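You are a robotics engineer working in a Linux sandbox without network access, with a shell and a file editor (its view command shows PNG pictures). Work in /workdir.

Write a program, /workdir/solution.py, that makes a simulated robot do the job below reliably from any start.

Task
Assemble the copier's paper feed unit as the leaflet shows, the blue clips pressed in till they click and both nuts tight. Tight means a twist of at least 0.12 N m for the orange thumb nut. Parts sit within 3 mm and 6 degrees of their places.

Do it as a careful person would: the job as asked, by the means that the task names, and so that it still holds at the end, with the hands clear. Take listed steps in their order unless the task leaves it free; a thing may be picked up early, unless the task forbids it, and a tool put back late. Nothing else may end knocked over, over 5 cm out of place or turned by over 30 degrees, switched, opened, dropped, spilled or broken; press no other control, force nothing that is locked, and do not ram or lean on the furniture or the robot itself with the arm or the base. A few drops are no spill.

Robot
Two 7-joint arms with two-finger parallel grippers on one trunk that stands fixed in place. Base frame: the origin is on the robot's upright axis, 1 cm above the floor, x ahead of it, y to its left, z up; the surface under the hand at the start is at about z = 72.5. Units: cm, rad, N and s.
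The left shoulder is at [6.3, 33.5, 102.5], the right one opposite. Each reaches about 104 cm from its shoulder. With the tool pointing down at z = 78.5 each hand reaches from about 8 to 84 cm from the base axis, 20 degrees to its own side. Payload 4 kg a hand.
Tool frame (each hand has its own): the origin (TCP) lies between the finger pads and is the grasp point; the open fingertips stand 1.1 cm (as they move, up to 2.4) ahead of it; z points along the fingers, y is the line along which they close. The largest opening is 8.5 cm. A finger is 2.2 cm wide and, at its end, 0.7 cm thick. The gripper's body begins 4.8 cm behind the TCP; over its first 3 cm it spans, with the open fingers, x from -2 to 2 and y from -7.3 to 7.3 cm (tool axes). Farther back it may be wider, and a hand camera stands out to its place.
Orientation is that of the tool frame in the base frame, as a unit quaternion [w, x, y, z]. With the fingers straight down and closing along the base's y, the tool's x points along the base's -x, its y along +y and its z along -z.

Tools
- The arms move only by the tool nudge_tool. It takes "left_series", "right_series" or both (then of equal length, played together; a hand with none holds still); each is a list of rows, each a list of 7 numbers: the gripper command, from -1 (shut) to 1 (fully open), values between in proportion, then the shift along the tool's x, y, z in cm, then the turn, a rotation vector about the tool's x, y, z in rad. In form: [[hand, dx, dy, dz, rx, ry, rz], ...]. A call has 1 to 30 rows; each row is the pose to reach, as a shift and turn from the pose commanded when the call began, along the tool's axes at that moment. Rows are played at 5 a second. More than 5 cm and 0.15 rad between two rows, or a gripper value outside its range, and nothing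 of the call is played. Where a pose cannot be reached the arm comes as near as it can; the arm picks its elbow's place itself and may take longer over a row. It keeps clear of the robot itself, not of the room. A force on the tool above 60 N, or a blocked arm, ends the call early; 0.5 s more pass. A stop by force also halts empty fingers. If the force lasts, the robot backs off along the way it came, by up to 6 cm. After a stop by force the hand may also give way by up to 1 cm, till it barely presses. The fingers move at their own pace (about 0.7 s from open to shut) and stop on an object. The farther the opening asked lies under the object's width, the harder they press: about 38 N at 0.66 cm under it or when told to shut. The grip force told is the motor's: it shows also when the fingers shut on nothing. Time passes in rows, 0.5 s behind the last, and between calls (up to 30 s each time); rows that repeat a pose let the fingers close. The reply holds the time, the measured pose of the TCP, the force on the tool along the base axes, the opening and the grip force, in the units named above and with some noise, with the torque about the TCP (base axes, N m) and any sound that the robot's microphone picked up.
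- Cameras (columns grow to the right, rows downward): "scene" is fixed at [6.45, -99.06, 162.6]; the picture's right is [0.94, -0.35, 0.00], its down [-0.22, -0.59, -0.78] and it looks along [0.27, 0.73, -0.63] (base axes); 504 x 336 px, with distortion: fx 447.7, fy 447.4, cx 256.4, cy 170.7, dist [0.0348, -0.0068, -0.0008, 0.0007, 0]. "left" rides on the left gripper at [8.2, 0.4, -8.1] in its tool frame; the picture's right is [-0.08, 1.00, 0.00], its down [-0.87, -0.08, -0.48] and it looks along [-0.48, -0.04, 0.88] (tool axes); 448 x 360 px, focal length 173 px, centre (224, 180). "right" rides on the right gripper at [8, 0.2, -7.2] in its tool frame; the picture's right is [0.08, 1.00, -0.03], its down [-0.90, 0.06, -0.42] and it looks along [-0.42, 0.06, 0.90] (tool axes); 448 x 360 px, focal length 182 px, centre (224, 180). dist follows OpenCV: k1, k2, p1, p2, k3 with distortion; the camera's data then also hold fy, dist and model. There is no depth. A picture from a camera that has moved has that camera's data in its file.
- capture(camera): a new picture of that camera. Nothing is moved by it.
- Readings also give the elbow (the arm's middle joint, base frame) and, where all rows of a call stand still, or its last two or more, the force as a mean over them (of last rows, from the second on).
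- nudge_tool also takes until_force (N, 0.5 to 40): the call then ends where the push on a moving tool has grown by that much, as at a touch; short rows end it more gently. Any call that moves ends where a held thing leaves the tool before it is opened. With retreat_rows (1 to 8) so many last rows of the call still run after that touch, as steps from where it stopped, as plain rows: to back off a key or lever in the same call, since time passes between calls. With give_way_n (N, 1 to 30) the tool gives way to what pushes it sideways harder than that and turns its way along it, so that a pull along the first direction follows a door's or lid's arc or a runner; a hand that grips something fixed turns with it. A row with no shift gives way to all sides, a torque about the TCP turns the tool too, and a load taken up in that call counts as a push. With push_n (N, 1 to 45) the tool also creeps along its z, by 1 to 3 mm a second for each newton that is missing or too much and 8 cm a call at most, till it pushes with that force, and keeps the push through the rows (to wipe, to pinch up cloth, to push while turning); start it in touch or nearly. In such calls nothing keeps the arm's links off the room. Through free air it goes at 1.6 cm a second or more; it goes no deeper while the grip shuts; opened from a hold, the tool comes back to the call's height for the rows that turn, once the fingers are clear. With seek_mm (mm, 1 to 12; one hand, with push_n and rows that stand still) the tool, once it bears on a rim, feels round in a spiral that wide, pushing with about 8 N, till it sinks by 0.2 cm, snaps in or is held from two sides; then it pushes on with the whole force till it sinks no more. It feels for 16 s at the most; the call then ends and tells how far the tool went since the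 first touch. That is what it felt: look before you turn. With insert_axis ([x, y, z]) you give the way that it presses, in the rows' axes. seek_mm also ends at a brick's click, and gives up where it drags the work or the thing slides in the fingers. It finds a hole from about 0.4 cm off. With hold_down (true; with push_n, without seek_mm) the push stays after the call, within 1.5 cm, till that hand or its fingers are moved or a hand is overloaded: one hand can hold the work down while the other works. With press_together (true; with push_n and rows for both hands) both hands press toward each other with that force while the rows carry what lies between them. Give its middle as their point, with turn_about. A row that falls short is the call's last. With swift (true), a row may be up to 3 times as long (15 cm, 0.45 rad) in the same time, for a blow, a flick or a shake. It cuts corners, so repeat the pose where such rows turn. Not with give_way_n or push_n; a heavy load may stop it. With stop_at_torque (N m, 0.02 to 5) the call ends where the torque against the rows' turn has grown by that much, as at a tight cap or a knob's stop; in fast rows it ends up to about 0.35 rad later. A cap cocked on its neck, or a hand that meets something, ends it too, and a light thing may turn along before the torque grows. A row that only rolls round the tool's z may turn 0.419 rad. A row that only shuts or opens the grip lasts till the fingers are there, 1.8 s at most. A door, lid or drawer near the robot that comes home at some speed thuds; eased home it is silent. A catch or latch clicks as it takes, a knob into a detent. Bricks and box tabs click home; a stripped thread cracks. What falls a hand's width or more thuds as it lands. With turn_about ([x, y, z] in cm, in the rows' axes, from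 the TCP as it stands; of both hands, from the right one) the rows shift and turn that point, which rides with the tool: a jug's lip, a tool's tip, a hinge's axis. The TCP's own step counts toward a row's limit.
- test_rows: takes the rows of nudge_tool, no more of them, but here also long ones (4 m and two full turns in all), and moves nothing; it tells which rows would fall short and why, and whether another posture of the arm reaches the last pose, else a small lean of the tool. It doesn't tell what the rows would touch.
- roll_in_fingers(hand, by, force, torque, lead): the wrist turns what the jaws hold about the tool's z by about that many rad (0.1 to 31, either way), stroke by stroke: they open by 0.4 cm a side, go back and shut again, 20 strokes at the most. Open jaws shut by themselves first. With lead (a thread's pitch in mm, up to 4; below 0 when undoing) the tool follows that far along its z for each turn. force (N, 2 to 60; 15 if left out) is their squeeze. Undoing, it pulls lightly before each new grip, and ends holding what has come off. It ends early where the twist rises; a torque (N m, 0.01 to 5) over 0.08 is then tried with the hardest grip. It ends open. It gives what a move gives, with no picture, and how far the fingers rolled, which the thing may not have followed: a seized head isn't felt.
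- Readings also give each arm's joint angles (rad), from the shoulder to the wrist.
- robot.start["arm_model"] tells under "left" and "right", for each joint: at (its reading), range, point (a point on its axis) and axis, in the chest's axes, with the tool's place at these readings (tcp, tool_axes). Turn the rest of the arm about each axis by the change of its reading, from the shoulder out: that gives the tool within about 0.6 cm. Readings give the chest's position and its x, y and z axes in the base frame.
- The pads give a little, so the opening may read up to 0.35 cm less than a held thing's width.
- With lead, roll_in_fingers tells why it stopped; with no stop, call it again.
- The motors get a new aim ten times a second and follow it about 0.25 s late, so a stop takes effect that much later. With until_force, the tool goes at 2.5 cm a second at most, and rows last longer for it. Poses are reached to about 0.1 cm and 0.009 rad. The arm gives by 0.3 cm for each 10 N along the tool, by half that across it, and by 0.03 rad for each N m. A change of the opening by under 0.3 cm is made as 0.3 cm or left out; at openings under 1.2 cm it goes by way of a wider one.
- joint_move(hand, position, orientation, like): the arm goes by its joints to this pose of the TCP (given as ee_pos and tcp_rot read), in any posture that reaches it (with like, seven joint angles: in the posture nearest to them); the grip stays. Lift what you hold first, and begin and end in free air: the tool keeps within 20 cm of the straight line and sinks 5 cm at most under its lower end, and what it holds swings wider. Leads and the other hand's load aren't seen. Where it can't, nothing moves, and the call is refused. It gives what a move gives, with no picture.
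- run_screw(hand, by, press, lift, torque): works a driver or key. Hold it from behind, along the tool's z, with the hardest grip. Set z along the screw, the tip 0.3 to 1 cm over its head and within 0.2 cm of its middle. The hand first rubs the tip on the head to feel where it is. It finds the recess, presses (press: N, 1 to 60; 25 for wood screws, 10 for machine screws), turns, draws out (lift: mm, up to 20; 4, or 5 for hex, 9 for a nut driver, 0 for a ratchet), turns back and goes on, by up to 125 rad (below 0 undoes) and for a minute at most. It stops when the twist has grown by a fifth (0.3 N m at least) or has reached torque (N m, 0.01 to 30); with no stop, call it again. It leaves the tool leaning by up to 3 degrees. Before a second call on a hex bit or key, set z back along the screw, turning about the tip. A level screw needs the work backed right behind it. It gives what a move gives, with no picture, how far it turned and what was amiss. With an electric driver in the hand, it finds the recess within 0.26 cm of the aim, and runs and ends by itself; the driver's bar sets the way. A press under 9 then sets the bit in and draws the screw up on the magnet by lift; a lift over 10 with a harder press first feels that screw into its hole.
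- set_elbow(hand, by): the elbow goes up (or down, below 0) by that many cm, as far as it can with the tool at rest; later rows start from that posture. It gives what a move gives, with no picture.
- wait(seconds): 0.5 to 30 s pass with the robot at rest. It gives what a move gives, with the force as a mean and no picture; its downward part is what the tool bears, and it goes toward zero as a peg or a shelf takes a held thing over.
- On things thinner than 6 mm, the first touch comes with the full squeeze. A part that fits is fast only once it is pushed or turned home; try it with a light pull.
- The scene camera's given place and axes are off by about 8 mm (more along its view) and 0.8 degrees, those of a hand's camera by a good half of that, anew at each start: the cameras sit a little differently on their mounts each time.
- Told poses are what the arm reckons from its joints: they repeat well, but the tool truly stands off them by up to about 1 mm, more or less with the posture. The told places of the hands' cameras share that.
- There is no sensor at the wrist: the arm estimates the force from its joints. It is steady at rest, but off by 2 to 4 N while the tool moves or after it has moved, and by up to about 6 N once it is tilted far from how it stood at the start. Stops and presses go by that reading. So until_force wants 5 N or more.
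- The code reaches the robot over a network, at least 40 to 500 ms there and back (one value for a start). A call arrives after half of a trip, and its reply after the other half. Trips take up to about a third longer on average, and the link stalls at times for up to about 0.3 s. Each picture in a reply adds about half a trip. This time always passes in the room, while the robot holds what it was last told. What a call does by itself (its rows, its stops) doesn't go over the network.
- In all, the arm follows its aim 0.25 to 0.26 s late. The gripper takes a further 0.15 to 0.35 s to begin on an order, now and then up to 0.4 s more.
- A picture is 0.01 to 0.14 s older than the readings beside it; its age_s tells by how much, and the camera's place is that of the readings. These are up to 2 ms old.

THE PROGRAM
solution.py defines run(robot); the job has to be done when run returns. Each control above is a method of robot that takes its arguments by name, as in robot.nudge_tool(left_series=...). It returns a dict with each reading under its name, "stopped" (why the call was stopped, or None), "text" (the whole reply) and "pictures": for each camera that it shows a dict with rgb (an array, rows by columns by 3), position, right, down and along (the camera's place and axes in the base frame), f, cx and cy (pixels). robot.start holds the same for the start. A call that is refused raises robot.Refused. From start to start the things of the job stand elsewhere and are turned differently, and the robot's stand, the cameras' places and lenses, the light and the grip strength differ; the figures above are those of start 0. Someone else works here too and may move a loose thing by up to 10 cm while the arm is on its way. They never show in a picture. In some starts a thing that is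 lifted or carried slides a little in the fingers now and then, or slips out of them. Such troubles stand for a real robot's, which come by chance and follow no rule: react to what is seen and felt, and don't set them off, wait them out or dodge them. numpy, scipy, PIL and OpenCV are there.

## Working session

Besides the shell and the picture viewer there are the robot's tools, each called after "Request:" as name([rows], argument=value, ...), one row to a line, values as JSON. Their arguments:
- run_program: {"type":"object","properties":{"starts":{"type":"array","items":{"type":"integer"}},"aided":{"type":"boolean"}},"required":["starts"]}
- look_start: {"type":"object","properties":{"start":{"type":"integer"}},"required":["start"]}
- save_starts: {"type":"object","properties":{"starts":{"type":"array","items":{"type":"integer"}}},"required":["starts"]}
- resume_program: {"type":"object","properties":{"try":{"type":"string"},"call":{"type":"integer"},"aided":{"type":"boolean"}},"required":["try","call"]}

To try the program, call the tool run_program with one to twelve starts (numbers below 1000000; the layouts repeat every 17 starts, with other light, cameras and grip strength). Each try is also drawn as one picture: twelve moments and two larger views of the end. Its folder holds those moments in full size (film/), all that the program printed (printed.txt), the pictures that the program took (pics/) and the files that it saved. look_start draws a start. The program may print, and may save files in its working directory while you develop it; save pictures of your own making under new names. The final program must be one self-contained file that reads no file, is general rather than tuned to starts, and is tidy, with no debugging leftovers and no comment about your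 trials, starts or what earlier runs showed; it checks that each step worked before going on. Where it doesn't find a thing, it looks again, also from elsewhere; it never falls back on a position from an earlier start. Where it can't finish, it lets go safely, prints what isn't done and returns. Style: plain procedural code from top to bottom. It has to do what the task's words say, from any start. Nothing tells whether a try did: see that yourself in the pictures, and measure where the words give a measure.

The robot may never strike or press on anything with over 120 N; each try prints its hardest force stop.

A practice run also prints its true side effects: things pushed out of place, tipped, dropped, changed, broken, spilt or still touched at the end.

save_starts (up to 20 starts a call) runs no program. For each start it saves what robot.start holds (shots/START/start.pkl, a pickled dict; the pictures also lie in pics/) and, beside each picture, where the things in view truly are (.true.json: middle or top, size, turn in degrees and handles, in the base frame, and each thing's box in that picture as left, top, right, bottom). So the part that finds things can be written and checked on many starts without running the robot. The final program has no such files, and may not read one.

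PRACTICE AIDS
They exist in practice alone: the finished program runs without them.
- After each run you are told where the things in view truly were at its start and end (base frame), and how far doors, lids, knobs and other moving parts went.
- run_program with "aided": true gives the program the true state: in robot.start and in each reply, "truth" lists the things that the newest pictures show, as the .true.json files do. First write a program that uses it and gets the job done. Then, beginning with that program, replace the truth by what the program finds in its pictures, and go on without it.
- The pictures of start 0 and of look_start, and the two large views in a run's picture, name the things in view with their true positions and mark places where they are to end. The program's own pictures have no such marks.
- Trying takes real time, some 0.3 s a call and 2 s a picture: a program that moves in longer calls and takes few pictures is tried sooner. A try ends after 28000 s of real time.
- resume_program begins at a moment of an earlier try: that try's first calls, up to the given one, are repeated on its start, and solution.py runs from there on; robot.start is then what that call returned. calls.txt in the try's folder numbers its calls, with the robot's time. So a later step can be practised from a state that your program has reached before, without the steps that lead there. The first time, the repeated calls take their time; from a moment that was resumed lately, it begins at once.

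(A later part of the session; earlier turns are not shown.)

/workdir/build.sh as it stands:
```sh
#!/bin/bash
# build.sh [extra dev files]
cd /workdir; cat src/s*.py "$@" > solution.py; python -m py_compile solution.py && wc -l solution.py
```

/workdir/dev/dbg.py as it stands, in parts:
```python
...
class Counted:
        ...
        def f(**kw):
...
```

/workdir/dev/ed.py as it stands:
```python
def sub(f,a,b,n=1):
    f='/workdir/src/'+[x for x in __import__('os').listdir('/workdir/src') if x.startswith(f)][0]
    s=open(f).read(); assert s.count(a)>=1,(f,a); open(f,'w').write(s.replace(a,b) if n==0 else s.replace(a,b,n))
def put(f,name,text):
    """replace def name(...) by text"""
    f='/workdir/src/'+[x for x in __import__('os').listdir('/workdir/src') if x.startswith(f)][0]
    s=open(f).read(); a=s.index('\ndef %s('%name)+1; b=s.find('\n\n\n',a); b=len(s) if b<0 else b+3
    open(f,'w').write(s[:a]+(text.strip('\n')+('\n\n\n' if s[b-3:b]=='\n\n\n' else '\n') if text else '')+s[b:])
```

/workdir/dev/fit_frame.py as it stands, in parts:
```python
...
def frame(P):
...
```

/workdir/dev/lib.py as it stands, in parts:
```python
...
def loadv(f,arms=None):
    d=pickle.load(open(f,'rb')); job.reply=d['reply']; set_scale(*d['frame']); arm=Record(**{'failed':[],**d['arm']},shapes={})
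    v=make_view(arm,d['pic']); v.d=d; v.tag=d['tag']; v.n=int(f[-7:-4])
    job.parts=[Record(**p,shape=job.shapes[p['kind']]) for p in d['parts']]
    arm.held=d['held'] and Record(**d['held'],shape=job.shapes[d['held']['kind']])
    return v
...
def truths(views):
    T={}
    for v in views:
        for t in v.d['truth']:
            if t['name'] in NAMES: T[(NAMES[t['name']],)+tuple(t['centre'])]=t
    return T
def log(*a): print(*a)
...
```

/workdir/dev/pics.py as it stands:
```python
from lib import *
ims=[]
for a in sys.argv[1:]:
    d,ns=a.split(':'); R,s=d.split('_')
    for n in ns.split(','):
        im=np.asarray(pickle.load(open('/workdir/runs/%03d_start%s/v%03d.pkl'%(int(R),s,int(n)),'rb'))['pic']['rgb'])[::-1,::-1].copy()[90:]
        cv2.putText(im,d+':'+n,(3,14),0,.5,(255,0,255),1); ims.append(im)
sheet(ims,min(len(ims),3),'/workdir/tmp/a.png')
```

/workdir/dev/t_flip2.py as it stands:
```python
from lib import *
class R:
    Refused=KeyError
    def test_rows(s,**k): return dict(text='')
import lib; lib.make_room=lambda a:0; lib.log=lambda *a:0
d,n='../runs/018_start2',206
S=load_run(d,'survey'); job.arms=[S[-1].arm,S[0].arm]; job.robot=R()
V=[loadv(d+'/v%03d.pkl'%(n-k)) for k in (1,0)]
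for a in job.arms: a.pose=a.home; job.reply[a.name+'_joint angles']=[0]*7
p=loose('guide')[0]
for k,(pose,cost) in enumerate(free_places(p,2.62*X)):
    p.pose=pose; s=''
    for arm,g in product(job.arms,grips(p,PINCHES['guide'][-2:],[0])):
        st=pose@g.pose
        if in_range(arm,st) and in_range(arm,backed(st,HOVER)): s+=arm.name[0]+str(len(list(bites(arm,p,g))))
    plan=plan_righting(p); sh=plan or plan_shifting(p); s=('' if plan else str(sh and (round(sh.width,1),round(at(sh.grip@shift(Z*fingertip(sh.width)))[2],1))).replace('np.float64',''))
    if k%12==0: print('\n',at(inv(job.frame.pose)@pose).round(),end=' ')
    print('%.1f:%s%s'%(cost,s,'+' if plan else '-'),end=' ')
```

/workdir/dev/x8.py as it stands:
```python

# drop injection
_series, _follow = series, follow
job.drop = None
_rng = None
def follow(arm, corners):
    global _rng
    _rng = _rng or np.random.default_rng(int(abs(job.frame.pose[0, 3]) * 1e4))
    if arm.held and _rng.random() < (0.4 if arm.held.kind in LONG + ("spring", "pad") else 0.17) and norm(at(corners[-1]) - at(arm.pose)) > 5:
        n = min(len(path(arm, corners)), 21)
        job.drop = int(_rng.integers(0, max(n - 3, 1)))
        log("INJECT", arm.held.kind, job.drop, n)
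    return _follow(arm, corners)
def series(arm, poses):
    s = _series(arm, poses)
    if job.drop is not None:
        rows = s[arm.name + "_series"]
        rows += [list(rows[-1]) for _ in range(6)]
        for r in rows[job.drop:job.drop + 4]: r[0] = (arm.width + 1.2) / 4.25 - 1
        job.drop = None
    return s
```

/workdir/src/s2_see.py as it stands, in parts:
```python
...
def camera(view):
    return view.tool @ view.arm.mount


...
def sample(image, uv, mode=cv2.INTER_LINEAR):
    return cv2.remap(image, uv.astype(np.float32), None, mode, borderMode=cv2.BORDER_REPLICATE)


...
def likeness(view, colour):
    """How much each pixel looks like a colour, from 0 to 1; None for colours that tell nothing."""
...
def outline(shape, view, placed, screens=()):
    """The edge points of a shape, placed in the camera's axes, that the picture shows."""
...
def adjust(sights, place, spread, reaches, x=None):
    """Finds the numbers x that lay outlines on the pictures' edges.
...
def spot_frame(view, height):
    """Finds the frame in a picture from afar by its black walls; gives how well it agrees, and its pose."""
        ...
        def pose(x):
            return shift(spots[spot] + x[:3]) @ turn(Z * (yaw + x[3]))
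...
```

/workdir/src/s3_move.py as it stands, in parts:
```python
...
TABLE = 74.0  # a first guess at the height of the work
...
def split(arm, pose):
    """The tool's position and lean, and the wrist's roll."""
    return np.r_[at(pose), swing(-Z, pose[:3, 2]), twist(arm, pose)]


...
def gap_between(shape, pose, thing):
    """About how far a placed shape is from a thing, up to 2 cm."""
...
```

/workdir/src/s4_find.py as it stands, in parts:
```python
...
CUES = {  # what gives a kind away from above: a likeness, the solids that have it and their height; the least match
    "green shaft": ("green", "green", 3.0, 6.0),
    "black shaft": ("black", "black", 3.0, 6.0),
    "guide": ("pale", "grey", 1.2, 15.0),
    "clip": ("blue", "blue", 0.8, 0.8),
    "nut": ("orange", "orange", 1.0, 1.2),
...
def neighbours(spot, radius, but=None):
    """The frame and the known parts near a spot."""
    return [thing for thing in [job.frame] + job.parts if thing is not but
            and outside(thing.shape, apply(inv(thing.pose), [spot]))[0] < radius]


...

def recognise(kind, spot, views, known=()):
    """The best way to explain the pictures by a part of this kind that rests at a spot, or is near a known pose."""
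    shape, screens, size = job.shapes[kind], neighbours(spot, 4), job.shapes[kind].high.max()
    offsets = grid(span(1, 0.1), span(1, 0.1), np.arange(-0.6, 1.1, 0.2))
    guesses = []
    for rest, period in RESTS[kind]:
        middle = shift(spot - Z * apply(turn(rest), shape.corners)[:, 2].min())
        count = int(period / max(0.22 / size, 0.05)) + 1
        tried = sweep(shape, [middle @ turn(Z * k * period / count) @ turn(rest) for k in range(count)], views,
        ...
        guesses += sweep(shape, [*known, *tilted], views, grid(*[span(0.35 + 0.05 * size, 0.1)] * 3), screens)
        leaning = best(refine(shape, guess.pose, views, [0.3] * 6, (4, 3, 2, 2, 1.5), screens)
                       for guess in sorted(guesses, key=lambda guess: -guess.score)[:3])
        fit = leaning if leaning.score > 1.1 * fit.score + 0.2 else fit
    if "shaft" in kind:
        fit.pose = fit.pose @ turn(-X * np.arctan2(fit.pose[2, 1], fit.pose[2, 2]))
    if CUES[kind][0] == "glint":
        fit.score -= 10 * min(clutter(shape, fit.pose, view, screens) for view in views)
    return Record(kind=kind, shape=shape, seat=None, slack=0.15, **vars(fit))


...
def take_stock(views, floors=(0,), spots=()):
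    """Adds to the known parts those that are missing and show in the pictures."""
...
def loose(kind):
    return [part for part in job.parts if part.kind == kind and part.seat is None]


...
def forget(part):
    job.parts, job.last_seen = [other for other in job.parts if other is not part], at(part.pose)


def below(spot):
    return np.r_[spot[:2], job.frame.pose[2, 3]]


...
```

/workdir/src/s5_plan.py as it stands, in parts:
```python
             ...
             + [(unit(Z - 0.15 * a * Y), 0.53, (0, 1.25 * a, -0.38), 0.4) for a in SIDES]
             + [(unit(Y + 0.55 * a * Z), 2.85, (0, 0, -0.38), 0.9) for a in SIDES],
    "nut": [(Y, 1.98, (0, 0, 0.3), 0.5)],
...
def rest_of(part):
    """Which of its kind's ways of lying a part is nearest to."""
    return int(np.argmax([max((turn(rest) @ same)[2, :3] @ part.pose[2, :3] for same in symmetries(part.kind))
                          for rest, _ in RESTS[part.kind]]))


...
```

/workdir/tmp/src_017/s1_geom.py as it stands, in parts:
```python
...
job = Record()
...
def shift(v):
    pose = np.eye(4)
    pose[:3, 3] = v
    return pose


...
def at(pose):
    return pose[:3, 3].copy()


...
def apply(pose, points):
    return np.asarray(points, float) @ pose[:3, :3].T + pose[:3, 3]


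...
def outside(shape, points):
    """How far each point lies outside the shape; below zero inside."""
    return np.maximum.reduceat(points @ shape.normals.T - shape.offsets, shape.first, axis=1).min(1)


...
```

```bash
cd /workdir; for s in 3 4 10; do echo "--- $s"; grep -v -E "stock [^g]|stock green|hover|hold|frame|lowered" runs/020_start$s/log.txt | cut -d' ' -f2- | cut -c1-125 | head -26; done
```

```text
--- 3
c101 stock guide [38.2, 13.4, 11.9] 0
c108 inspect guide 36 ([-23.89, 1.87, 1.43], 0, 0, 38.1, 0.83, 'T[0.1, -0.0, -0.0] t0')
c114 grip 0.4 0.37 30.0
c117 DROP [ 0.035 -0.05   0.064] [-0.691  1.621 -0.897  1.278 -0.665  1.276  0.787] [ 37.9   60.38 100.81]
c132 stock guide [30.1, 5.8, 5.6] 0
c138 inspect guide 43 ([-15.94, -1.76, 0.96], 0, 15, 29.7, 0.87, 'T[-0.0, 0.0, -0.0] t14')
c144 grip 0.4 0.37 30.0
c146 DROP [ 0.025 -0.08   0.014] [-0.773  1.829 -1.246  1.265 -0.339  1.187  0.564] [34.61 62.22 92.3 ]
c161 stock guide [15.7, 4.6, 4.5] 0
c167 inspect guide 50 ([-13.83, -2.17, 0.67], 2, 150, 16.5, 0.91, 'T[0.0, 0.0, -0.1] t148')
c173 inspect guide 52 ([-13.83, -2.16, 0.67], 2, 150, 16.0, 0.92, 'T[0.0, -0.0, -0.0] t148')
c175 plan move guide right 2.77 [0.    0.178 2.331] [-0.019  0.001  0.    -0.767] [ 48.727 -35.657  77.686  -0.016   0.009   
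c180 grip 1.87 2.77 0.0
c181 SETBACK the fingers missed the guide
c195 stock guide [17.9, 6.3, 5.8] 1
c250 stock guide [14.8, 12.9, 10.4] 1
c276 stock guide [16.6, 15.8, 13.0, 12.9, 12.8, 12.8] 0
c283 inspect guide 85 ([-8.9, 16.38, -0.94], 4, 174, 23.6, 0.9, 'T[-18.3, 5.9, 1.6] t148')
c283 SETBACK no hand can take the guide
c289 inspect guide 87 ([-8.89, 16.43, -0.93], 4, 175, 25.0, 0.88, 'T[-18.4, 5.9, 1.6] t148')
c289 SETBACK no hand can take the guide
c296 inspect guide 89 ([-7.67, 16.35, -0.76], 3, 168, 23.1, 0.89, 'T[-18.3, 7.2, 1.4] t148')
c296 SETBACK no hand can take the guide
c303 inspect guide 91 ([-7.82, 16.37, -0.79], 3, 170, 23.1, 0.87, 'T[-18.3, 7.0, 1.4] t148')
c303 SETBACK no hand can take the guide
c310 inspect guide 93 ([-7.84, 16.37, -0.77], 3, 169, 23.5, 0.87, 'T[-18.3, 7.0, 1.4] t148')
--- 4
c104 stock guide [32.3, 11.6, 8.6] 0
c111 inspect guide 37 ([-23.04, 1.72, 1.41], 0, 0, 35.2, 0.89, 'T[0.1, -0.0, 0.0] t0')
c117 grip 0.36 0.36 38.0
c120 DROP [ 0.003  0.006 -0.01 ] [-0.667  1.408 -0.487  1.686 -0.974  1.386  1.248] [ 38.19  59.1  109.61]
c135 stock guide [26.6, 18.8, 5.5] 0
c141 inspect guide 44 ([-14.08, -1.37, 0.63], 4, 180, 24.3, 0.83, 'T[0.1, -0.1, -0.0] t180')
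c147 inspect guide 46 ([-14.09, -1.38, 0.63], 4, 180, 23.3, 0.83, 'T[0.1, -0.1, -0.0] t180')
c149 plan move guide right 2.82 [0.    0.    2.486] [-0.     0.     0.    -0.927] [ 41.62  -34.909  77.586  -0.192   0.111   
c154 grip 2.83 2.82 34.5
c167 inspect guide 50 ([31.65, -11.82, 0.64], 2, 150, 15.7, 0.88, 'T[-0.1, -0.1, -0.0] t148')
c168 plan move guide right 0.5 [0.    0.179 3.35 ] [ 0.778 -0.452  0.     0.333] [ 42.577 -33.252  78.335  -0.667   0.385   0
c173 grip 0.39 0.5 37.6
c186 inspect guide 54 ([31.93, -11.91, 0.56], 0, 0, 32.4, 0.79, 'T[-0.0, 0.0, 0.1] t0')
c187 plan fit right [-0.     0.     2.371] [ 0.     0.    -0.    -0.468] [ 0.     0.    -0.     1.043]
c192 grip 0.36 0.36 37.5
c203 sits guide 58 [0.007 0.055 0.   ] 16.02 0.91 T[0.0, -0.0, 0.0] t0
c203 END []
--- 10
c107 stock guide [33.7, 9.6, 4.8] 0
c114 inspect guide 38 ([-22.35, 0.78, 1.46], 0, 0, 35.0, 0.86, 'T[0.0, 0.0, 0.0] t0')
c120 grip 0.41 0.37 55.8
c122 DROP [-0.008 -0.008  0.   ] [-0.908  1.864 -1.314  1.342 -0.11   1.159  0.429] [30.1  65.49 90.9 ]
c137 stock guide [28.8, 6.7, 4.4] 0
c143 inspect guide 45 ([-15.67, -1.27, 0.87], 0, 14, 29.9, 0.84, 'T[0.0, -0.1, -0.0] t14')
c149 grip 0.41 0.37 55.4
c151 DROP [-0.058 -0.068  0.03 ] [-0.913  2.005 -1.504  1.337  0.035  1.175  0.304] [28.6 64.1 85.3]
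c166 stock guide [15.3, 4.9, 3.4] 0
c172 inspect guide 52 ([-13.88, -1.74, 0.74], 2, 150, 14.0, 0.82, 'T[0.0, -0.0, -0.2] t148')
c172 SETBACK the guide is not where it was
c185 stock guide [15.2, 5.1, 2.8] 1
c240 stock guide [15.1, 4.8, 1.4] 1
c266 stock guide [14.7, 11.7, 10.2, 10.0, 9.7, 9.6] 1
c266 SETBACK no guide is to be seen
c279 stock guide [15.1, 5.2, 3.6] 1
c334 stock guide [15.4, 3.1, 1.5] 1
c360 stock guide [15.2, 11.9, 11.7, 11.6, 10.7, 10.7] 1
c360 SETBACK no guide is to be seen
c373 stock guide [14.6, 5.1, 2.8] 1
c428 stock guide [14.7, 3.4, 1.6] 1
c454 stock guide [15.0, 11.4, 11.4, 11.3, 11.1, 11.0] 1
c454 SETBACK no guide is to be seen
c467 stock guide [15.5, 4.7, 3.3] 1
c522 stock guide [14.8, 2.7, 1.6] 1
c548 stock guide [14.5, 11.5, 11.2, 11.0, 11.0, 10.9] 1
```

```bash
cd /workdir/dev; cat > t_g2.py <<'EOF'
from lib import *
def stands_out(shape, pose, view, screens):
    edge = outline(shape, view, inv(camera(view)) @ pose, screens)
    inner, outer = (sample(likeness(view, "pale"), (edge.uv + d * edge.normal)[None])[0] for d in (-3, 3))
    return ((inner - outer) * edge.rim).sum() / max(edge.rim.sum(), 1), inner[edge.rim].mean()
for a in '20_3:36,43,50,85,89 20_4:44,50,54 20_10:52 18_2:199,206,242 18_3:233,287 18_0:243 18_1:179,186 17_9:139 17_12:128 15_7:178 14_5:152'.split():
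    d,ns=a.split(':'); R,s=d.split('_')
    for n in ns.split(','):
        V=[loadv('/workdir/runs/%03d_start%s/v%03d.pkl'%(int(R),s,int(n)-k)) for k in (1,0)]
        p=loose('guide')[0]; forget(p); f=recognise('guide',below(at(p.pose)),V,[p.pose])
        e=min([norm(t['centre']-at(f.pose)) for k,t in truths(V).items() if k[0]=='guide'],default=99)
        print(d,n,e<1,'%.1f %.2f'%(f.score,f.agree),np.mean([stands_out(f.shape,f.pose,v,neighbours(at(f.pose),4)) for v in V],0),'low %.2f'%apply(inv(job.frame.pose)@f.pose,f.shape.corners)[:,2].min(),'gap %.2f'%min(gap_between(f.shape,f.pose,t) for t in [job.room,job.frame]+job.parts))
EOF
python t_g2.py
```

```text
20_3 36 True 38.1 0.83 [0.815 0.998] low 0.87 gap 0.87
20_3 43 True 29.7 0.87 [0.811 0.997] low 0.03 gap 0.03
20_3 50 True 16.5 0.91 [0.827 0.989] low 0.09 gap 0.09
20_3 85 False 23.6 0.90 [-0.433  0.   ] low -1.88 gap -1.29
20_3 89 False 23.1 0.89 [-0.412  0.   ] low -1.66 gap -1.06
20_4 44 True 24.3 0.83 [0.883 0.995] low 0.08 gap -0.45
20_4 50 True 15.7 0.88 [0.986 0.986] low 0.08 gap 0.08
20_4 54 True 32.4 0.79 [0.723 0.907] low 0.01 gap 0.01
20_10 52 True 14.0 0.82 [0.893 0.981] low 0.16 gap 0.16
18_2 199 True 38.3 0.89 [0.796 0.979] low 0.96 gap 0.96
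18_2 206 True 28.3 0.76 [0.91  0.988] low 0.23 gap 0.23
18_2 242 False 18.5 0.57 [0.362 0.913] low 1.52 gap -0.35
18_3 233 True 27.9 0.84 [0.89  0.994] low 0.14 gap 0.14
18_3 287 False 14.6 0.58 [0.297 0.867] low 3.82 gap -0.29
18_0 243 True 31.4 0.81 [0.735 0.919] low 0.00 gap 0.00
18_1 179 True 30.9 0.87 [0.745 0.928] low 0.02 gap 0.02
18_1 186 True 30.0 0.72 [0.798 0.982] low -0.06 gap -0.06
17_9 139 True 25.6 0.80 [0.809 0.999] low 0.02 gap 0.02
17_12 128 True 34.2 0.81 [0.689 0.873] low 0.91 gap 0.91
15_7 178 True 34.6 0.88 [0.799 0.982] low 0.83 gap 0.83
14_5 152 True 31.7 0.74 [0.757 0.971] low 0.28 gap 0.28
```

```bash
cd /workdir/dev; cat > e_.py <<'EOF'
from ed import *
sub('s4','''def recognise(''','''def paler_inside(shape, pose, view, screens):
    """The share of a part's rim that is pale inside and not outside."""
    edge = outline(shape, view, inv(camera(view)) @ pose, screens)
    if not edge.rim.any():
        return 0.0
    inner, outer = (sample(likeness(view, "pale"), (edge.uv + d * edge.normal)[None])[0] for d in (-3, 3))
    return max((inner - outer)[edge.rim].mean(), 0.0)


def recognise(''')
sub('s4','''    return Record(kind=kind, shape=shape, seat=None''','''    if CUES[kind][0] == "pale":
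        fit.score *= 0.25 + np.mean([paler_inside(shape, fit.pose, view, screens) for view in views])
    return Record(kind=kind, shape=shape, seat=None''')
sub('s4','"grey", 1.2, 15.0','"grey", 1.2, 12.5')
sub('s5','2.85, (0, 0, -0.38), 0.9)','2.85, (0, -0.3 * a, 0.16), 0.3)')
EOF
python e_.py; cat > t_g3.py <<'EOF'
from lib import *
import lib; lib.log=lambda *a: print(a[2],end=' ') if a[1]=='guide' else 0
for d,ns in (('020_start3',range(45,49)),('020_start10',range(47,51)),('020_start10',range(57,75)),('020_start3',range(58,76)),('020_start3',range(76,84)),('018_start2',range(233,241)),('017_start9',range(17,35))):
    V=[loadv('../runs/%s/v%03d.pkl'%(d,n)) for n in ns]; job.parts=[p for p in job.parts if p.kind!='guide']
    take_stock(V,(0,) if len(V)!=8 else (0.6,2.2,3.8,5.4)); print(d,[ (rest_of(p),at(inv(job.frame.pose)@p.pose)) for p in loose('guide')])
EOF
python t_g3.py & python t_flip2.py; wait; cat >> x8.py <<'EOF'
_advance = advance
def advance(kind):
    if kind == "nut" and not hasattr(job, "refound"):
        job.refound, job.frame_known = True, False; log("INJECT refind")
    _advance(kind)
EOF
cd ..; ./build.sh dev/dbg.py dev/x8.py
```

```text
 [-33.  -8.   1.] 4.4:+ 4.5:+ 11.4:((2.8), (0.3))- 11.4:((2.8), (0.3))- 11.4:+ 4.9:+ 4.4:+ 4.2:+ 11.4:((2.8), (0.3))- 11.4:((2.8), (0.3))- 11.4:((2.8), (0.3))- 4.3:+ 
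 [33. -2.  1.] 5.1:+ 5.7:+ 12.1:((2.8), (0.3))- 12.1:((2.8), (0.3))- 12.1:((2.8), (0.3))- 5.6:+ 5.2:+ 4.8:+ 12.1:((2.8), (0.3))- 12.1:((2.8), (0.3))- 12.1:((2.8), (0.3))- 4.8:+ 
 [ 33. -11.   1.] 5.2:+ 5.6:+ 12.1:+ 12.1:+ 12.1:+ 5.2:+ 5.2:+ 5.3:+ 12.1:((2.8), (0.3))- 12.1:((2.8), (0.3))- 12.1:((2.8), (0.3))- 5.0:+ [15.8, 2.9, 2.8] 020_start3 [(2, array([-13.787,  -2.157,   0.517]))]
[17.2, 3.5, 1.9] 020_start10 [(2, array([-13.872,  -1.75 ,   0.644]))]
[16.9, 3.4, 0.8] 020_start10 [(2, array([-13.89 ,  -1.737,   0.651]))]
[16.4, 8.5, 6.9] 020_start3 [(2, array([-14.219,  -2.156,   0.706]))]
[20.3, 18.4, 11.9, 5.1, 5.0, 4.5] 020_start3 [(2, array([-14.224,  -2.13 ,   0.679]))]
[33.4, 24.2, 18.5, 14.6, 9.6, 8.2] 018_start2 [(4, array([-19.738,   4.178,   0.626]))]
[26.5, 4.4, 3.8] 017_start9 [(0, array([-23.703,   1.603,   1.744]))]
1678 solution.py
```

```bash
cd /workdir; cp -r src tmp/src_021; ./build.sh dev/dbg.py dev/x8.py
```

```text
1678 solution.py
```

Request:
run_program(starts=[5,8,13,15,7,11], aided=true)

```text
start 5: the program ran to its end; ended at 1030 s after 810 calls; force stops 0; side effects: none; picture: runs/021_start5/film.png
truly, at the start (base frame, cm): pad spring middle [37.2, 17.1, 75.1], turned 10.0 degrees; cork separation pad middle [35.7, 6.8, 75.6], turned -88.0 degrees; white bearing middle [55.1, 19.1, 75.4], turned -178.0 degrees; white bearing middle [31.8, 3.6, 75.4], turned 140.0 degrees; white bearing middle [32.0, -16.6, 75.4], turned -78.0 degrees; white bearing middle [54.8, 8.1, 75.4], turned -123.0 degrees; green pick roller shaft middle [54.4, 36.6, 77.2], turned 92.0 degrees; black transport roller shaft middle [56.0, -15.0, 77.2], turned -88.0 degrees; paper guide middle [45.1, 33.4, 75.6], turned 80.0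 degrees; blue bearing clip middle [25.8, 31.3, 74.8], turned -125.0 degrees; blue bearing clip middle [31.0, 27.5, 75.2], turned 85.0 degrees; blue bearing clip middle [30.1, 18.2, 75.2], turned 164.0 degrees; blue bearing clip middle [38.7, 0.2, 75.2], turned -91.0 degrees; orange thumb nut middle [48.7, -22.6, 75.2], turned -165.0 degrees; orange thumb nut middle [38.2, -9.1, 75.2], turned -7.0 degrees; feed unit frame middle [46.1, 11.0, 77.7], turned -88.0 degrees
truly, at the end (base frame, cm): white bearing middle [48.1, 20.1, 77.7], turned -88.0 degrees; white bearing middle [43.6, 20.0, 77.7], turned 92.0 degrees; white bearing middle [44.1, 1.7, 77.7], turned -88.0 degrees; white bearing middle [48.7, 1.8, 77.7], turned -88.0 degrees; green pick roller shaft middle [43.8, 10.4, 78.1], turned -88.0 degrees; black transport roller shaft middle [48.4, 10.6, 78.1], turned -88.0 degrees; paper guide middle [46.1, 10.9, 80.3], turned 92.0 degrees; blue bearing clip middle [44.2, 1.7, 79.5], turned -88.0 degrees; blue bearing clip middle [48.8, 1.8, 79.5], turned 92.0 degrees; blue bearing clip middle [48.2, 20.1, 79.5], turned 91.0 degrees; blue bearing clip middle [43.6, 20.0, 79.5], turned 92.0 degrees; orange thumb nut middle [48.7, -22.6, 75.2], turned -165.0 degrees; orange thumb nut middle [38.2, -9.1, 75.2], turned -7.0 degrees
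Not fitted: 2 x nut (the frame is not to be seen).

start 8: the program ran to its end; ended at 1051 s after 861 calls; force stops 0; side effects: none; picture: runs/021_start8/film.png
truly, at the start (base frame, cm): pad spring middle [42.0, -2.4, 74.5], turned 62.0 degrees; cork separation pad middle [39.3, -6.8, 75.0], turned -85.0 degrees; white bearing middle [29.8, 8.4, 74.2], turned 92.0 degrees; white bearing middle [29.8, 0.3, 74.1], turned -31.0 degrees; white bearing middle [41.6, -24.8, 74.8], turned -112.0 degrees; white bearing middle [51.2, -23.1, 74.8], turned 129.0 degrees; green pick roller shaft middle [56.5, 23.7, 76.6], turned 95.0 degrees; black transport roller shaft middle [60.6, -27.5, 76.6], turned -85.0 degrees; paper guide middle [49.6, 21.3, 75.3], turned -85.0 degrees; blue bearing clip middle [32.8, 6.8, 74.6], turned 148.0 degrees; blue bearing clip middle [31.3, 16.1, 74.6], turned -61.0 degrees; blue bearing clip middle [38.4, -25.9, 74.6], turned 10.0 degrees; blue bearing clip middle [60.9, -9.7, 74.6], turned -164.0 degrees; orange thumb nut middle [56.6, -35.4, 74.6], turned -9.0 degrees; orange thumb nut middle [33.3, -4.0, 74.6], turned 86.0 degrees; feed unit frame middle [49.5, -2.2, 77.1], turned -85.0 degrees
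truly, at the end (base frame, cm): pad spring middle [45.6, -2.1, 75.1], turned 138.0 degrees; cork separation pad middle [39.3, -6.8, 75.0], turned -85.0 degrees; white bearing middle [29.8, 8.4, 74.2], turned 92.0 degrees; white bearing middle [29.8, 0.3, 74.1], turned -31.0 degrees; white bearing middle [41.6, -24.8, 74.8], turned -112.0 degrees; white bearing middle [51.2, -23.1, 74.8], turned 129.0 degrees; green pick roller shaft middle [56.5, 23.7, 76.6], turned 95.0 degrees; black transport roller shaft middle [60.6, -27.5, 76.6], turned -85.0 degrees; paper guide middle [49.6, 21.3, 75.3], turned -85.0 degrees; blue bearing clip middle [32.8, 6.8, 74.6], turned 148.0 degrees; blue bearing clip middle [31.3, 16.1, 74.6], turned -61.0 degrees; blue bearing clip middle [38.4, -25.9, 74.6], turned 10.0 degrees; blue bearing clip middle [60.9, -9.7, 74.6], turned -164.0 degrees; orange thumb nut middle [56.6, -35.4, 74.6], turned -9.0 degrees; orange thumb nut middle [33.3, -4.0, 74.6], turned 86.0 degrees
Not fitted: 1 x spring, 1 x pad, 4 x bearing, 1 x green shaft, 1 x black shaft, 4 x clip, 1 x guide, 2 x nut (no hand can take the spring).

start 13: the program ran to its end; ended at 643 s after 496 calls; force stops 0; side effects: none; picture: runs/021_start13/film.png
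truly, at the start (base frame, cm): pad spring middle [60.3, 6.2, 75.2], turned -45.0 degrees; cork separation pad middle [57.1, -3.8, 75.7], turned -96.0 degrees; white bearing middle [55.0, 18.9, 75.5], turned -65.0 degrees; white bearing middle [56.2, 11.6, 75.5], turned -169.0 degrees; white bearing middle [74.8, -9.7, 75.5], turned 20.0 degrees; white bearing middle [67.8, -34.6, 75.5], turned 120.0 degrees; green pick roller shaft middle [79.1, 22.1, 77.3], turned 84.0 degrees; black transport roller shaft middle [73.5, -27.4, 77.3], turned -96.0 degrees; paper guide middle [72.0, 21.1, 76.1], turned -96.0 degrees; blue bearing clip middle [55.7, 30.0, 75.3], turned 177.0 degrees; blue bearing clip middle [82.0, -0.3, 75.3], turned -172.0 degrees; blue bearing clip middle [68.6, -25.6, 75.3], turned -28.0 degrees; blue bearing clip middle [60.1, -25.5, 75.6], turned 2.0 degrees; orange thumb nut middle [49.5, -12.9, 75.4], turned 172.0 degrees; orange thumb nut middle [59.9, -15.0, 75.4], turned 93.0 degrees; feed unit frame middle [67.6, -1.3, 77.8], turned -96.0 degrees
truly, at the end (base frame, cm): pad spring middle [65.5, -0.9, 75.8], turned 98.0 degrees; cork separation pad middle [60.1, -4.5, 74.9], turned -91.0 degrees; white bearing middle [55.0, 18.9, 75.5], turned -65.0 degrees; white bearing middle [56.2, 11.6, 75.5], turned -169.0 degrees; white bearing middle [74.8, -9.7, 75.5], turned 20.0 degrees; green pick roller shaft middle [79.1, 22.1, 77.3], turned 84.0 degrees; black transport roller shaft middle [73.5, -27.3, 77.3], turned -96.0 degrees; paper guide middle [72.0, 21.1, 76.1], turned -96.0 degrees; blue bearing clip middle [55.7, 30.0, 75.3], turned 177.0 degrees; blue bearing clip middle [82.1, -0.4, 75.3], turned -176.0 degrees; blue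 bearing clip middle [60.1, -25.5, 75.6], turned 2.0 degrees; orange thumb nut middle [49.5, -12.9, 75.4], turned 172.0 degrees; orange thumb nut middle [59.9, -15.0, 75.4], turned 93.0 degrees
Not fitted: 1 x pad, 4 x bearing, 1 x green shaft, 1 x black shaft, 4 x clip, 1 x guide, 2 x nut (no hand can take the pad).

start 15: the program ran to its end; ended at 1431 s after 943 calls; force stops 0; side effects: none; picture: runs/021_start15/film.png
truly, at the start (base frame, cm): pad spring middle [38.9, -5.7, 75.1], turned -167.0 degrees; cork separation pad middle [34.5, 1.4, 75.6], turned -83.0 degrees; white bearing middle [28.0, 26.9, 75.4], turned 116.0 degrees; white bearing middle [28.6, 21.1, 75.4], turned -66.0 degrees; white bearing middle [60.2, -9.9, 75.4], turned -89.0 degrees; white bearing middle [27.4, 11.0, 75.4], turned 106.0 degrees; green pick roller shaft middle [50.9, 33.1, 77.2], turned 97.0 degrees; black transport roller shaft middle [56.9, -18.8, 77.2], turned -83.0 degrees; paper guide middle [45.2, 29.8, 76.0], turned -91.0 degrees; blue bearing clip middle [23.4, 17.1, 74.6], turned 168.0 degrees; blue bearing clip middle [52.7, 18.7, 75.2], turned -178.0 degrees; blue bearing clip middle [55.1, 3.0, 75.2], turned -37.0 degrees; blue bearing clip middle [31.1, -24.5, 75.2], turned 73.0 degrees; orange thumb nut middle [30.6, -3.9, 75.2], turned -168.0 degrees; orange thumb nut middle [46.1, -10.9, 75.2], turned 38.0 degrees; feed unit frame middle [44.7, 6.6, 77.8], turned -83.0 degrees
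truly, at the end (base frame, cm): green pick roller shaft middle [42.5, 5.9, 78.2], turned -83.0 degrees; black transport roller shaft middle [47.1, 6.4, 78.2], turned -84.0 degrees; paper guide middle [44.8, 6.6, 80.3], turned -84.0 degrees; blue bearing clip middle [41.4, 15.5, 79.6], turned 97.0 degrees; blue bearing clip middle [48.2, -2.3, 79.6], turned 97.0 degrees; blue bearing clip middle [46.0, 16.1, 79.6], turned -83.0 degrees; blue bearing clip middle [43.5, -2.9, 79.6], turned -83.0 degrees; orange thumb nut middle [30.6, -3.9, 75.2], turned -168.0 degrees; orange thumb nut middle [46.1, -10.9, 75.2], turned 38.0 degrees
Not fitted: 2 x nut (the frame is not to be seen).

start 7: the program ran to its end; ended at 914 s after 735 calls; force stops 0; side effects: none; picture: runs/021_start7/film.png
truly, at the start (base frame, cm): pad spring middle [37.2, -6.5, 75.1], turned 131.0 degrees; cork separation pad middle [38.1, -0.7, 75.6], turned -95.0 degrees; white bearing middle [31.8, 27.2, 74.9], turned -149.0 degrees; white bearing middle [30.4, 16.8, 74.9], turned 6.0 degrees; white bearing middle [33.0, -16.8, 75.4], turned -120.0 degrees; white bearing middle [47.0, -31.8, 75.4], turned -43.0 degrees; green pick roller shaft middle [59.4, 25.8, 77.2], turned -95.0 degrees; black transport roller shaft middle [55.2, -23.8, 77.2], turned -95.0 degrees; paper guide middle [52.4, 24.7, 76.0], turned -95.0 degrees; blue bearing clip middle [67.9, 29.1, 74.7], turned -6.0 degrees; blue bearing clip middle [56.7, 3.7, 75.2], turned -35.0 degrees; blue bearing clip middle [47.8, 17.9, 75.2], turned -57.0 degrees; blue bearing clip middle [33.0, 12.7, 75.2], turned -170.0 degrees; orange thumb nut middle [55.6, -0.1, 75.3], turned 37.0 degrees; orange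 thumb nut middle [58.0, -12.0, 75.3], turned 112.0 degrees; feed unit frame middle [48.6, 2.2, 77.7], turned -95.0 degrees
truly, at the end (base frame, cm): pad spring middle [46.4, 2.3, 75.7], turned -109.0 degrees; cork separation pad middle [39.3, -0.8, 75.2], turned -95.0 degrees; white bearing middle [31.8, 27.2, 74.9], turned -149.0 degrees; white bearing middle [30.4, 16.8, 74.9], turned 6.0 degrees; white bearing middle [33.0, -16.8, 75.4], turned -120.0 degrees; white bearing middle [47.0, -31.8, 75.4], turned -43.0 degrees; green pick roller shaft middle [59.4, 25.8, 77.2], turned -95.0 degrees; black transport roller shaft middle [55.2, -23.8, 77.2], turned -95.0 degrees; paper guide middle [52.4, 24.7, 76.0], turned -95.0 degrees; blue bearing clip middle [67.9, 29.1, 74.7], turned -6.0 degrees; blue bearing clip middle [56.7, 3.7, 75.2], turned -35.0 degrees; blue bearing clip middle [47.8, 17.9, 75.2], turned -57.0 degrees; blue bearing clip middle [33.0, 12.7, 75.2], turned -170.0 degrees; orange thumb nut middle [55.6, -0.1, 75.3], turned 37.0 degrees; orange thumb nut middle [58.0, -12.0, 75.3], turned 112.0 degrees
Not fitted: 1 x pad, 4 x bearing, 1 x green shaft, 1 x black shaft, 4 x clip, 1 x guide, 2 x nut (no pad is to be seen).

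start 11: the program ran to its end; ended at 1465 s after 952 calls; force stops 0; side effects: none; picture: runs/021_start11/film.png
truly, at the start (base frame, cm): pad spring middle [38.5, 3.4, 74.4], turned -156.0 degrees; cork separation pad middle [38.7, -7.3, 74.9], turned -90.0 degrees; white bearing middle [32.2, -6.9, 74.7], turned -172.0 degrees; white bearing middle [37.2, 25.4, 74.7], turned 42.0 degrees; white bearing middle [58.7, -11.4, 74.7], turned -95.0 degrees; white bearing middle [62.0, -16.9, 74.7], turned -68.0 degrees; green pick roller shaft middle [58.6, 21.8, 76.5], turned -90.0 degrees; black transport roller shaft middle [58.2, -29.9, 76.5], turned -90.0 degrees; paper guide middle [50.3, 21.8, 75.1], turned -116.0 degrees; blue bearing clip middle [36.9, -13.1, 74.5], turned 25.0 degrees; blue bearing clip middle [34.3, 1.8, 74.5], turned -106.0 degrees; blue bearing clip middle [57.9, -2.0, 74.5], turned 28.0 degrees; blue bearing clip middle [31.7, -28.1, 74.5], turned 138.0 degrees; orange thumb nut middle [36.2, -19.5, 74.6], turned 87.0 degrees; orange thumb nut middle [49.1, -24.8, 74.6], turned 92.0 degrees; feed unit frame middle [49.3, -3.5, 77.1], turned -90.0 degrees
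truly, at the end (base frame, cm): white bearing middle [51.8, 5.6, 77.0], turned -91.0 degrees; white bearing middle [47.2, 5.6, 77.0], turned 89.0 degrees; green pick roller shaft middle [47.0, -3.9, 77.5], turned -91.0 degrees; black transport roller shaft middle [51.6, -4.0, 77.5], turned -91.0 degrees; paper guide middle [49.3, -3.5, 79.6], turned -91.0 degrees; blue bearing clip middle [51.8, 5.6, 78.9], turned 90.0 degrees; blue bearing clip middle [51.6, -12.7, 78.9], turned -92.0 degrees; blue bearing clip middle [47.1, 5.7, 78.9], turned 89.0 degrees; blue bearing clip middle [47.0, -12.6, 78.9], turned -91.0 degrees; orange thumb nut middle [36.2, -19.5, 74.6], turned 87.0 degrees; orange thumb nut middle [49.1, -24.8, 74.6], turned 92.0 degrees
Not fitted: 2 x nut (the frame is not to be seen).
```

```bash
cd /workdir; for s in 5 15 11; do echo "--- $s"; grep -E "INJECT|SETBACK|contorted| push " runs/021_start$s/log.txt | grep -v "not to be seen"| cut -d' ' -f2- | sed 's/SETBACK the//;s/is not where it was/gone/' | cut -c1-60 | paste -sd'|' ; done; for s in 8 13 7; do echo "--- $s"; grep -v -E "stock [gbcn]|hover|hold|frame|lowered|==" runs/021_start$s/log.txt | cut -d' ' -f2- | cut -c1-125 | grep -A9 INJECT | head -16; done; grep -h "sits guide" runs/021*/log.txt | cut -c1-40
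```

```text
--- 5
c205 INJECT bearing 1 10|c206  bearing slipped|c338  clip has moved|c390 push 38 snap [-3.7 -3.3 12.6]|c460 push 38 snap [-1.9  0.8  4.3]|c472  clip has moved|c479  clip gone|c493 INJECT clip 2 7|c494  clip slipped|c541 push 38 snap [-2.1 -1.   5.8]|c556 INJECT clip 5 12|c557  clip slipped|c640 push 38 snap [-2.1 -0.1  9.3]|c664 INJECT refind
--- 15
c139 INJECT pad 0 4|c140  pad slipped|c429 push 38 snap [-0.9 -0.1  3.1]|c445 INJECT clip 4 12|c446  clip slipped|c532 push 38 snap [-3.2 -2.8 13.3]|c568 INJECT clip 0 9|c569  clip slipped|c622 push 38 snap [-1.7  1.   7. ]|c717 push 38 snap [-1.7  0.2  9. ]|c732 INJECT guide 1 10|c733  guide slipped|c760 INJECT guide 5 10|c761  guide slipped|c797 INJECT refind
--- 11
c165 INJECT bearing 7 16|c166  bearing slipped|c263  bearing gone|c283  bearing gone|c371 INJECT green shaft 3 14|c372  green shaft slipped|c424 INJECT black shaft 1 10|c425  black shaft slipped|c452 INJECT black shaft 6 10|c453  black shaft slipped|c554 push 38 snap [-1.3 -1.7  7.1]|c638 INJECT clip 4 15|c639  clip slipped|c726 push 38 snap [-2.3 -1.4  4.6]|c769 INJECT guide 8 12|c770  guide slipped|c807 INJECT refind
--- 8
c116 INJECT spring 8 14
c117 SETBACK the spring slipped
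c131 stock spring [2.9, 0.0, -1.7] 1
c187 stock pad [11.7, 7.1, 6.1] 0
c187 stock spring [-0.7, -1.4, -2.3] 1
c213 stock spring [4.5, 4.5, 4.1, 3.2, 2.7, 2.5] 0
c219 inspect spring 69 ([19.73, -9.55, 0.27], 1, 90, -1.3, 0.4, 'T[4.0, 20.5, 0.9] t0')
c219 SETBACK the spring is not where it was
c232 stock spring [0.9, 0.0, -0.8] 1
c288 stock pad [11.5, 6.4, 6.2] 0
--- 13
c127 INJECT pad 0 4
c128 SETBACK the pad slipped
c142 stock pad [8.8, 8.6, 8.5] 0
c148 inspect pad 42 ([3.62, -8.98, 0.58], 0, 30, 12.4, 0.73, 'T[-0.0, 0.0, 0.1] t34')
c149 plan move pad right 3.69 [-0.    0.    2.41] [ 0.033  0.248 -0.    -0.579] [54.056 -9.493 77.217 -0.138 -0.239  0.    -1
c154 grip 2.71 3.69 6.4
c155 SETBACK the fingers missed the pad
c168 stock pad [10.5, 10.3, 3.9] 0
c174 inspect pad 49 ([3.65, -8.9, 0.6], 0, 30, 12.3, 0.74, 'T[-0.0, 0.1, 0.1] t32')
c175 plan move pad right 3.69 [ 0.   -0.    2.41] [ 0.042  0.247 -0.    -0.586] [54.063 -9.497 77.219 -0.136 -0.236  0.    -1
--- 7
c116 INJECT spring 14 19
c117 SETBACK the spring slipped
c132 stock spring [2.7, 2.4, 1.1] 0
c138 inspect spring 43 ([0.42, -9.1, 0.6], 0, 0, 3.6, 0.76, 'T[-0.0, -0.0, -0.0] t0')
c138 stock pad [9.0, 5.4, 2.4] 0
c139 plan fit left [-0.    -0.     2.078] [ 0.     0.    -0.     1.326] [-0.     0.     0.     0.996]
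c143 grip 1.2 1.23 46.2
c153 sits spring 46 [ 0.012 -0.038 -0.028] 2.58 0.85 T[0.0, -0.0, 0.0] t0
c160 inspect pad 48 ([3.73, -10.31, 1.0], 0, 0, 8.4, 0.6, 'T[0.1, -0.0, 0.1] t0')
c162 plan fit left [-0.     0.     2.025] [ 0.    -0.     0.     0.837] [ 0.    -0.     0.     0.996]
--
c168 INJECT pad 0 4
c169 SETBACK the pad slipped
c183 stock pad [10.4, 10.3, 5.1] 0
c190 inspect pad 55 ([3.85, -10.08, 1.01], 0, 0, 8.2, 0.57, 'T[0.0, 0.0, 0.1] t0')
c192 plan fit left [-0.     0.     2.025] [ 0.    -0.     0.     0.836] [ 0.    -0.     0.     0.996]
1307 c807 sits guide 194 [-0.091 -0.048 
1259 c797 sits guide 189 [ 0.047 -0.04  
904 c664 sits guide 155 [-0.028  0.013  
```

```bash
cd /workdir; for s in 8 13 7; do echo "--- $s"; grep -E "inspect|SETBACK|INJECT|grip|stock (pad|spring)" runs/021_start$s/log.txt | cut -d' ' -f3- | sed 's/SETBACK the//;s/is not where it was/gone/' | cut -c1-105 | grep -v "$( [ $s = 8 ] && echo 'stock pad' || echo 'stock spring')" | tail -n +14 | head -17; done; cd dev; cat > t_ff.py <<'EOF'
from lib import *
for d,n0 in (('021_start5',156),('021_start15',190),('021_start11',195)):
    out=[]
    for n in range(n0,n0+7):
        v=loadv('../runs/%s/v%03d.pkl'%(d,n)); a,p=spot_frame(v,TABLE)
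        x,ag=adjust([(v,frame_outline)],lambda x:[inv(camera(v))@job.frame.pose@shift(x)],[.3]*3,[4,3,2,1.5])
        out.append('%.2f(%.0f)/%.2f'%(a,norm(at(p)-at(job.frame.pose)),ag[0]))
    print(d,*out)
EOF
python t_ff.py; python pics.py 21_5:157 21_13:42 21_7:60,61 21_8:63,65
```

```text
--- 8
inspect spring 101 ([21.42, -10.65, 1.39], 0, 0, -0.1, 0.24, 'T[5.0, 22.2, -0.2] t0')
 spring gone
stock spring [-0.9, -1.8, -2.5] 1
stock spring [4.3, 4.2, 3.3, 2.6, 2.1, 2.0] 0
inspect spring 129 ([-22.2, 3.03, 1.65], 1, 90, 1.5, 0.43, 'T[-5.2, -22.3, -0.5] t0')
grip 0.23 1.26 0.1
 fingers missed the spring
stock spring [-0.8, -1.5, -2.4] 1
stock spring [4.6, 4.4, 3.0, 2.8, 2.4, 2.3] 0
inspect spring 157 ([17.95, -11.33, 0.8], 1, 90, -1.1, 0.33, 'T[5.9, 18.8, 0.4] t0')
 spring gone
stock spring [-0.6, -1.5, -2.5] 1
stock spring [4.4, 3.8, 3.3, 2.3, 2.3, 2.2] 0
inspect spring 185 ([20.86, -11.01, 0.0], 1, 90, -0.7, 0.19, 'T[5.4, 21.7, 1.2] t0')
 spring gone
stock spring [0.2, -0.4, -1.5] 1
stock spring [4.9, 4.6, 4.5, 3.1, 2.4, 2.4] 0
--- 13
grip 2.61 3.69 0.1
 fingers missed the pad
stock pad [10.1, 9.9, 3.0] 0
inspect pad 70 ([4.7, -7.77, 0.21], 0, 0, 11.2, 0.68, 'T[-0.0, 0.0, 0.1] t0')
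grip 2.71 3.69 7.2
 fingers missed the pad
stock pad [10.9, 10.8, 3.0] 0
inspect pad 91 ([4.51, -7.85, 0.18], 0, 0, 10.7, 0.66, 'T[0.0, 0.0, 0.1] t0')
grip 2.84 3.69 1.8
 fingers missed the pad
stock pad [11.1, 11.0, 3.1] 0
inspect pad 112 ([4.13, -7.2, 0.18], 0, 0, 10.5, 0.67, 'T[0.0, 0.0, 0.1] t0')
grip 2.77 3.69 6.5
 fingers missed the pad
stock pad [10.5, 10.2, 3.0] 1
stock pad [9.2, 6.8, 5.8, 4.9, 4.5, 4.4] 0
inspect pad 141 ([3.69, -5.03, 0.23], 1, 96, 5.8, 0.54, 'T[-2.2, -0.2, 0.0] t0')
--- 7
inspect pad 55 ([3.85, -10.08, 1.01], 0, 0, 8.2, 0.57, 'T[0.0, 0.0, 0.1] t0')
grip 1.68 1.67 51.3
INJECT pad 0 3
 pad slipped
stock pad [7.5, 7.3, 4.4] 0
inspect pad 62 ([3.9, -9.28, 0.67], 0, 39, 6.3, 0.66, 'T[0.1, 0.0, 0.1] t46')
grip 2.73 3.72 5.7
 fingers missed the pad
stock pad [5.3, 4.9, 2.6] 1
stock pad [6.7, 6.6, 6.5, 6.4, 5.0, 3.1] 1
SETBACK no pad is to be seen
stock pad [5.5, 5.2, 3.1] 1
stock pad [6.8, 6.8, 6.6, 6.0, 5.9, 3.8] 0
inspect pad 117 ([3.74, -9.19, 0.8], 0, 25, 5.9, 0.49, 'T[0.1, -0.0, -0.0] t39')
grip 2.73 3.72 6.6
 fingers missed the pad
stock pad [6.8, 6.2, 2.7] 1
021_start5 0.07(36)/0.00 0.03(21)/0.92 0.15(25)/0.74 0.13(25)/0.69 0.17(25)/0.00 0.04(39)/0.00 0.12(22)/0.77
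021_start15 0.04(30)/0.00 0.07(24)/0.93 0.07(21)/0.92 0.07(21)/0.93 0.14(22)/0.55 0.04(42)/0.05 0.07(21)/0.80
021_start11 0.12(28)/0.84 0.17(23)/0.57 0.23(25)/0.72 0.10(25)/0.72 0.06(39)/0.74 0.05(32)/0.79 0.17(24)/0.72
```

View /workdir/tmp/a.png

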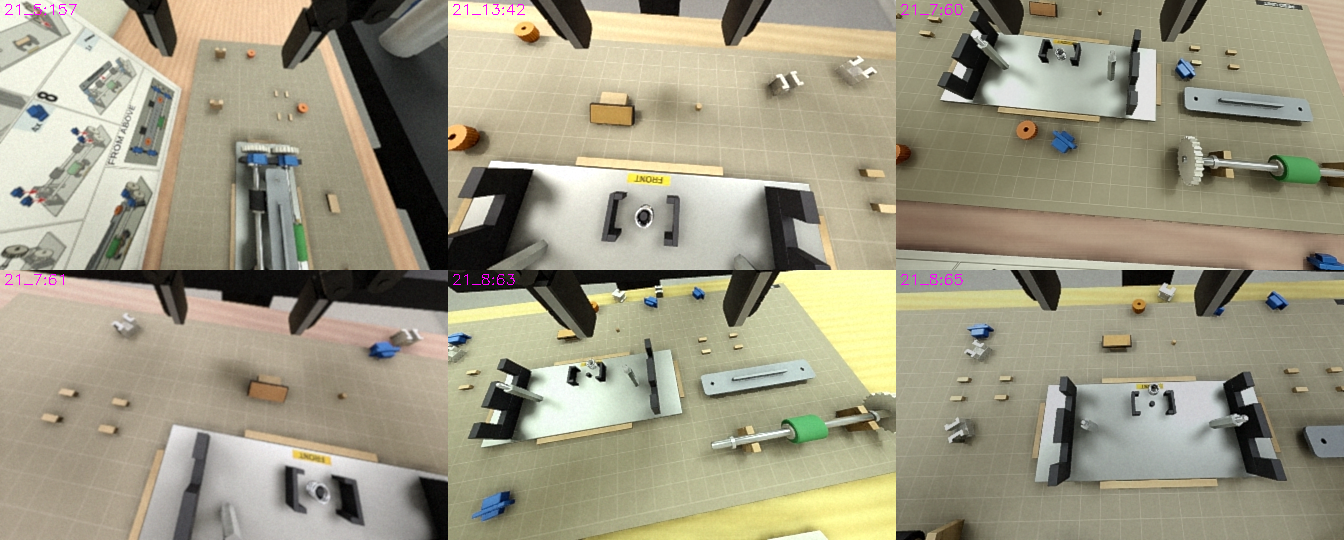

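```bash
cd /workdir; grep -A4 "inspect pad 70\|inspect pad 91" runs/021_start13/log.txt | cut -c1-170; c=$(grep -A4 "inspect pad 70" runs/021_start13/log.txt | grep grip | cut -d' ' -f2 | tr -d c); awk -v c=$c '$1>=c-3 && $1<=c+1' runs/021_start13/moves.txt | sed 's/ q \[.*\] E [0-9]*//' | cut -c1-200; cd dev; python - <<'EOF'
from lib import *
v=loadv('../runs/021_start13/v071.pkl'); print(job.frame.pose[2,3],job.scale,[(t['name'],t['centre'],t.get('size')) for t in v.d['truth'] if 'pad' in t['name'] or 'frame' in t['name']])
EOF
```

```text
316 c244 inspect pad 70 ([4.7, -7.77, 0.21], 0, 0, 11.2, 0.68, 'T[-0.0, 0.0, 0.1] t0')
316 c245 plan move pad right 3.69 [-0.    -0.     2.102] [ 0.     0.    -0.    -0.502] [54.624 -9.821 77.    -0.    -0.     0.    -0.454]
320 c247 hover 71 [-0.038  0.013  0.   ] 0.68 0.91
325 c250 grip 2.71 3.69 7.2
327 c251 SETBACK the fingers missed the pad
--
406 c314 inspect pad 91 ([4.51, -7.85, 0.18], 0, 0, 10.7, 0.66, 'T[0.0, 0.0, 0.1] t0')
406 c315 plan move pad right 3.69 [-0.   -0.    2.41] [-0.005 -0.25   0.    -0.592] [54.108 -9.523 77.233 -0.125 -0.217  0.    -1.106]
408 c317 hover 92 [0.011 0.006 0.   ] 0.69 0.86
414 c320 grip 2.84 3.69 1.8
416 c321 SETBACK the fingers missed the pad
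248 322.0 r nudge 3  [ 4.64 -7.85  4.79] F [0.9, 3.1, 1.4] w 4.72 0.1 
249 323.7 r nudge 5 {'until_force': 8} [ 4.63 -7.9   2.23] F [1.5, 1.3, 3.5] w 4.72 0.1 
250 325.3 r nudge 2  [ 4.7  -7.8   2.39] F [1.6, -0.5, 4.9] w 2.71 7.2 
251 326.8 r nudge 2  [ 4.65 -7.91  2.3 ] F [1.8, 0.5, 2.9] w 4.69 0.1 
74.62122770157939 0.9218937594690466 [('pad spring', [65.5, -0.9, 75.8], [1.2, 1.2, 1.1]), ('cork separation pad', [59.4, -5.0, 74.9], [3.7, 1.7, 0.6])]
```

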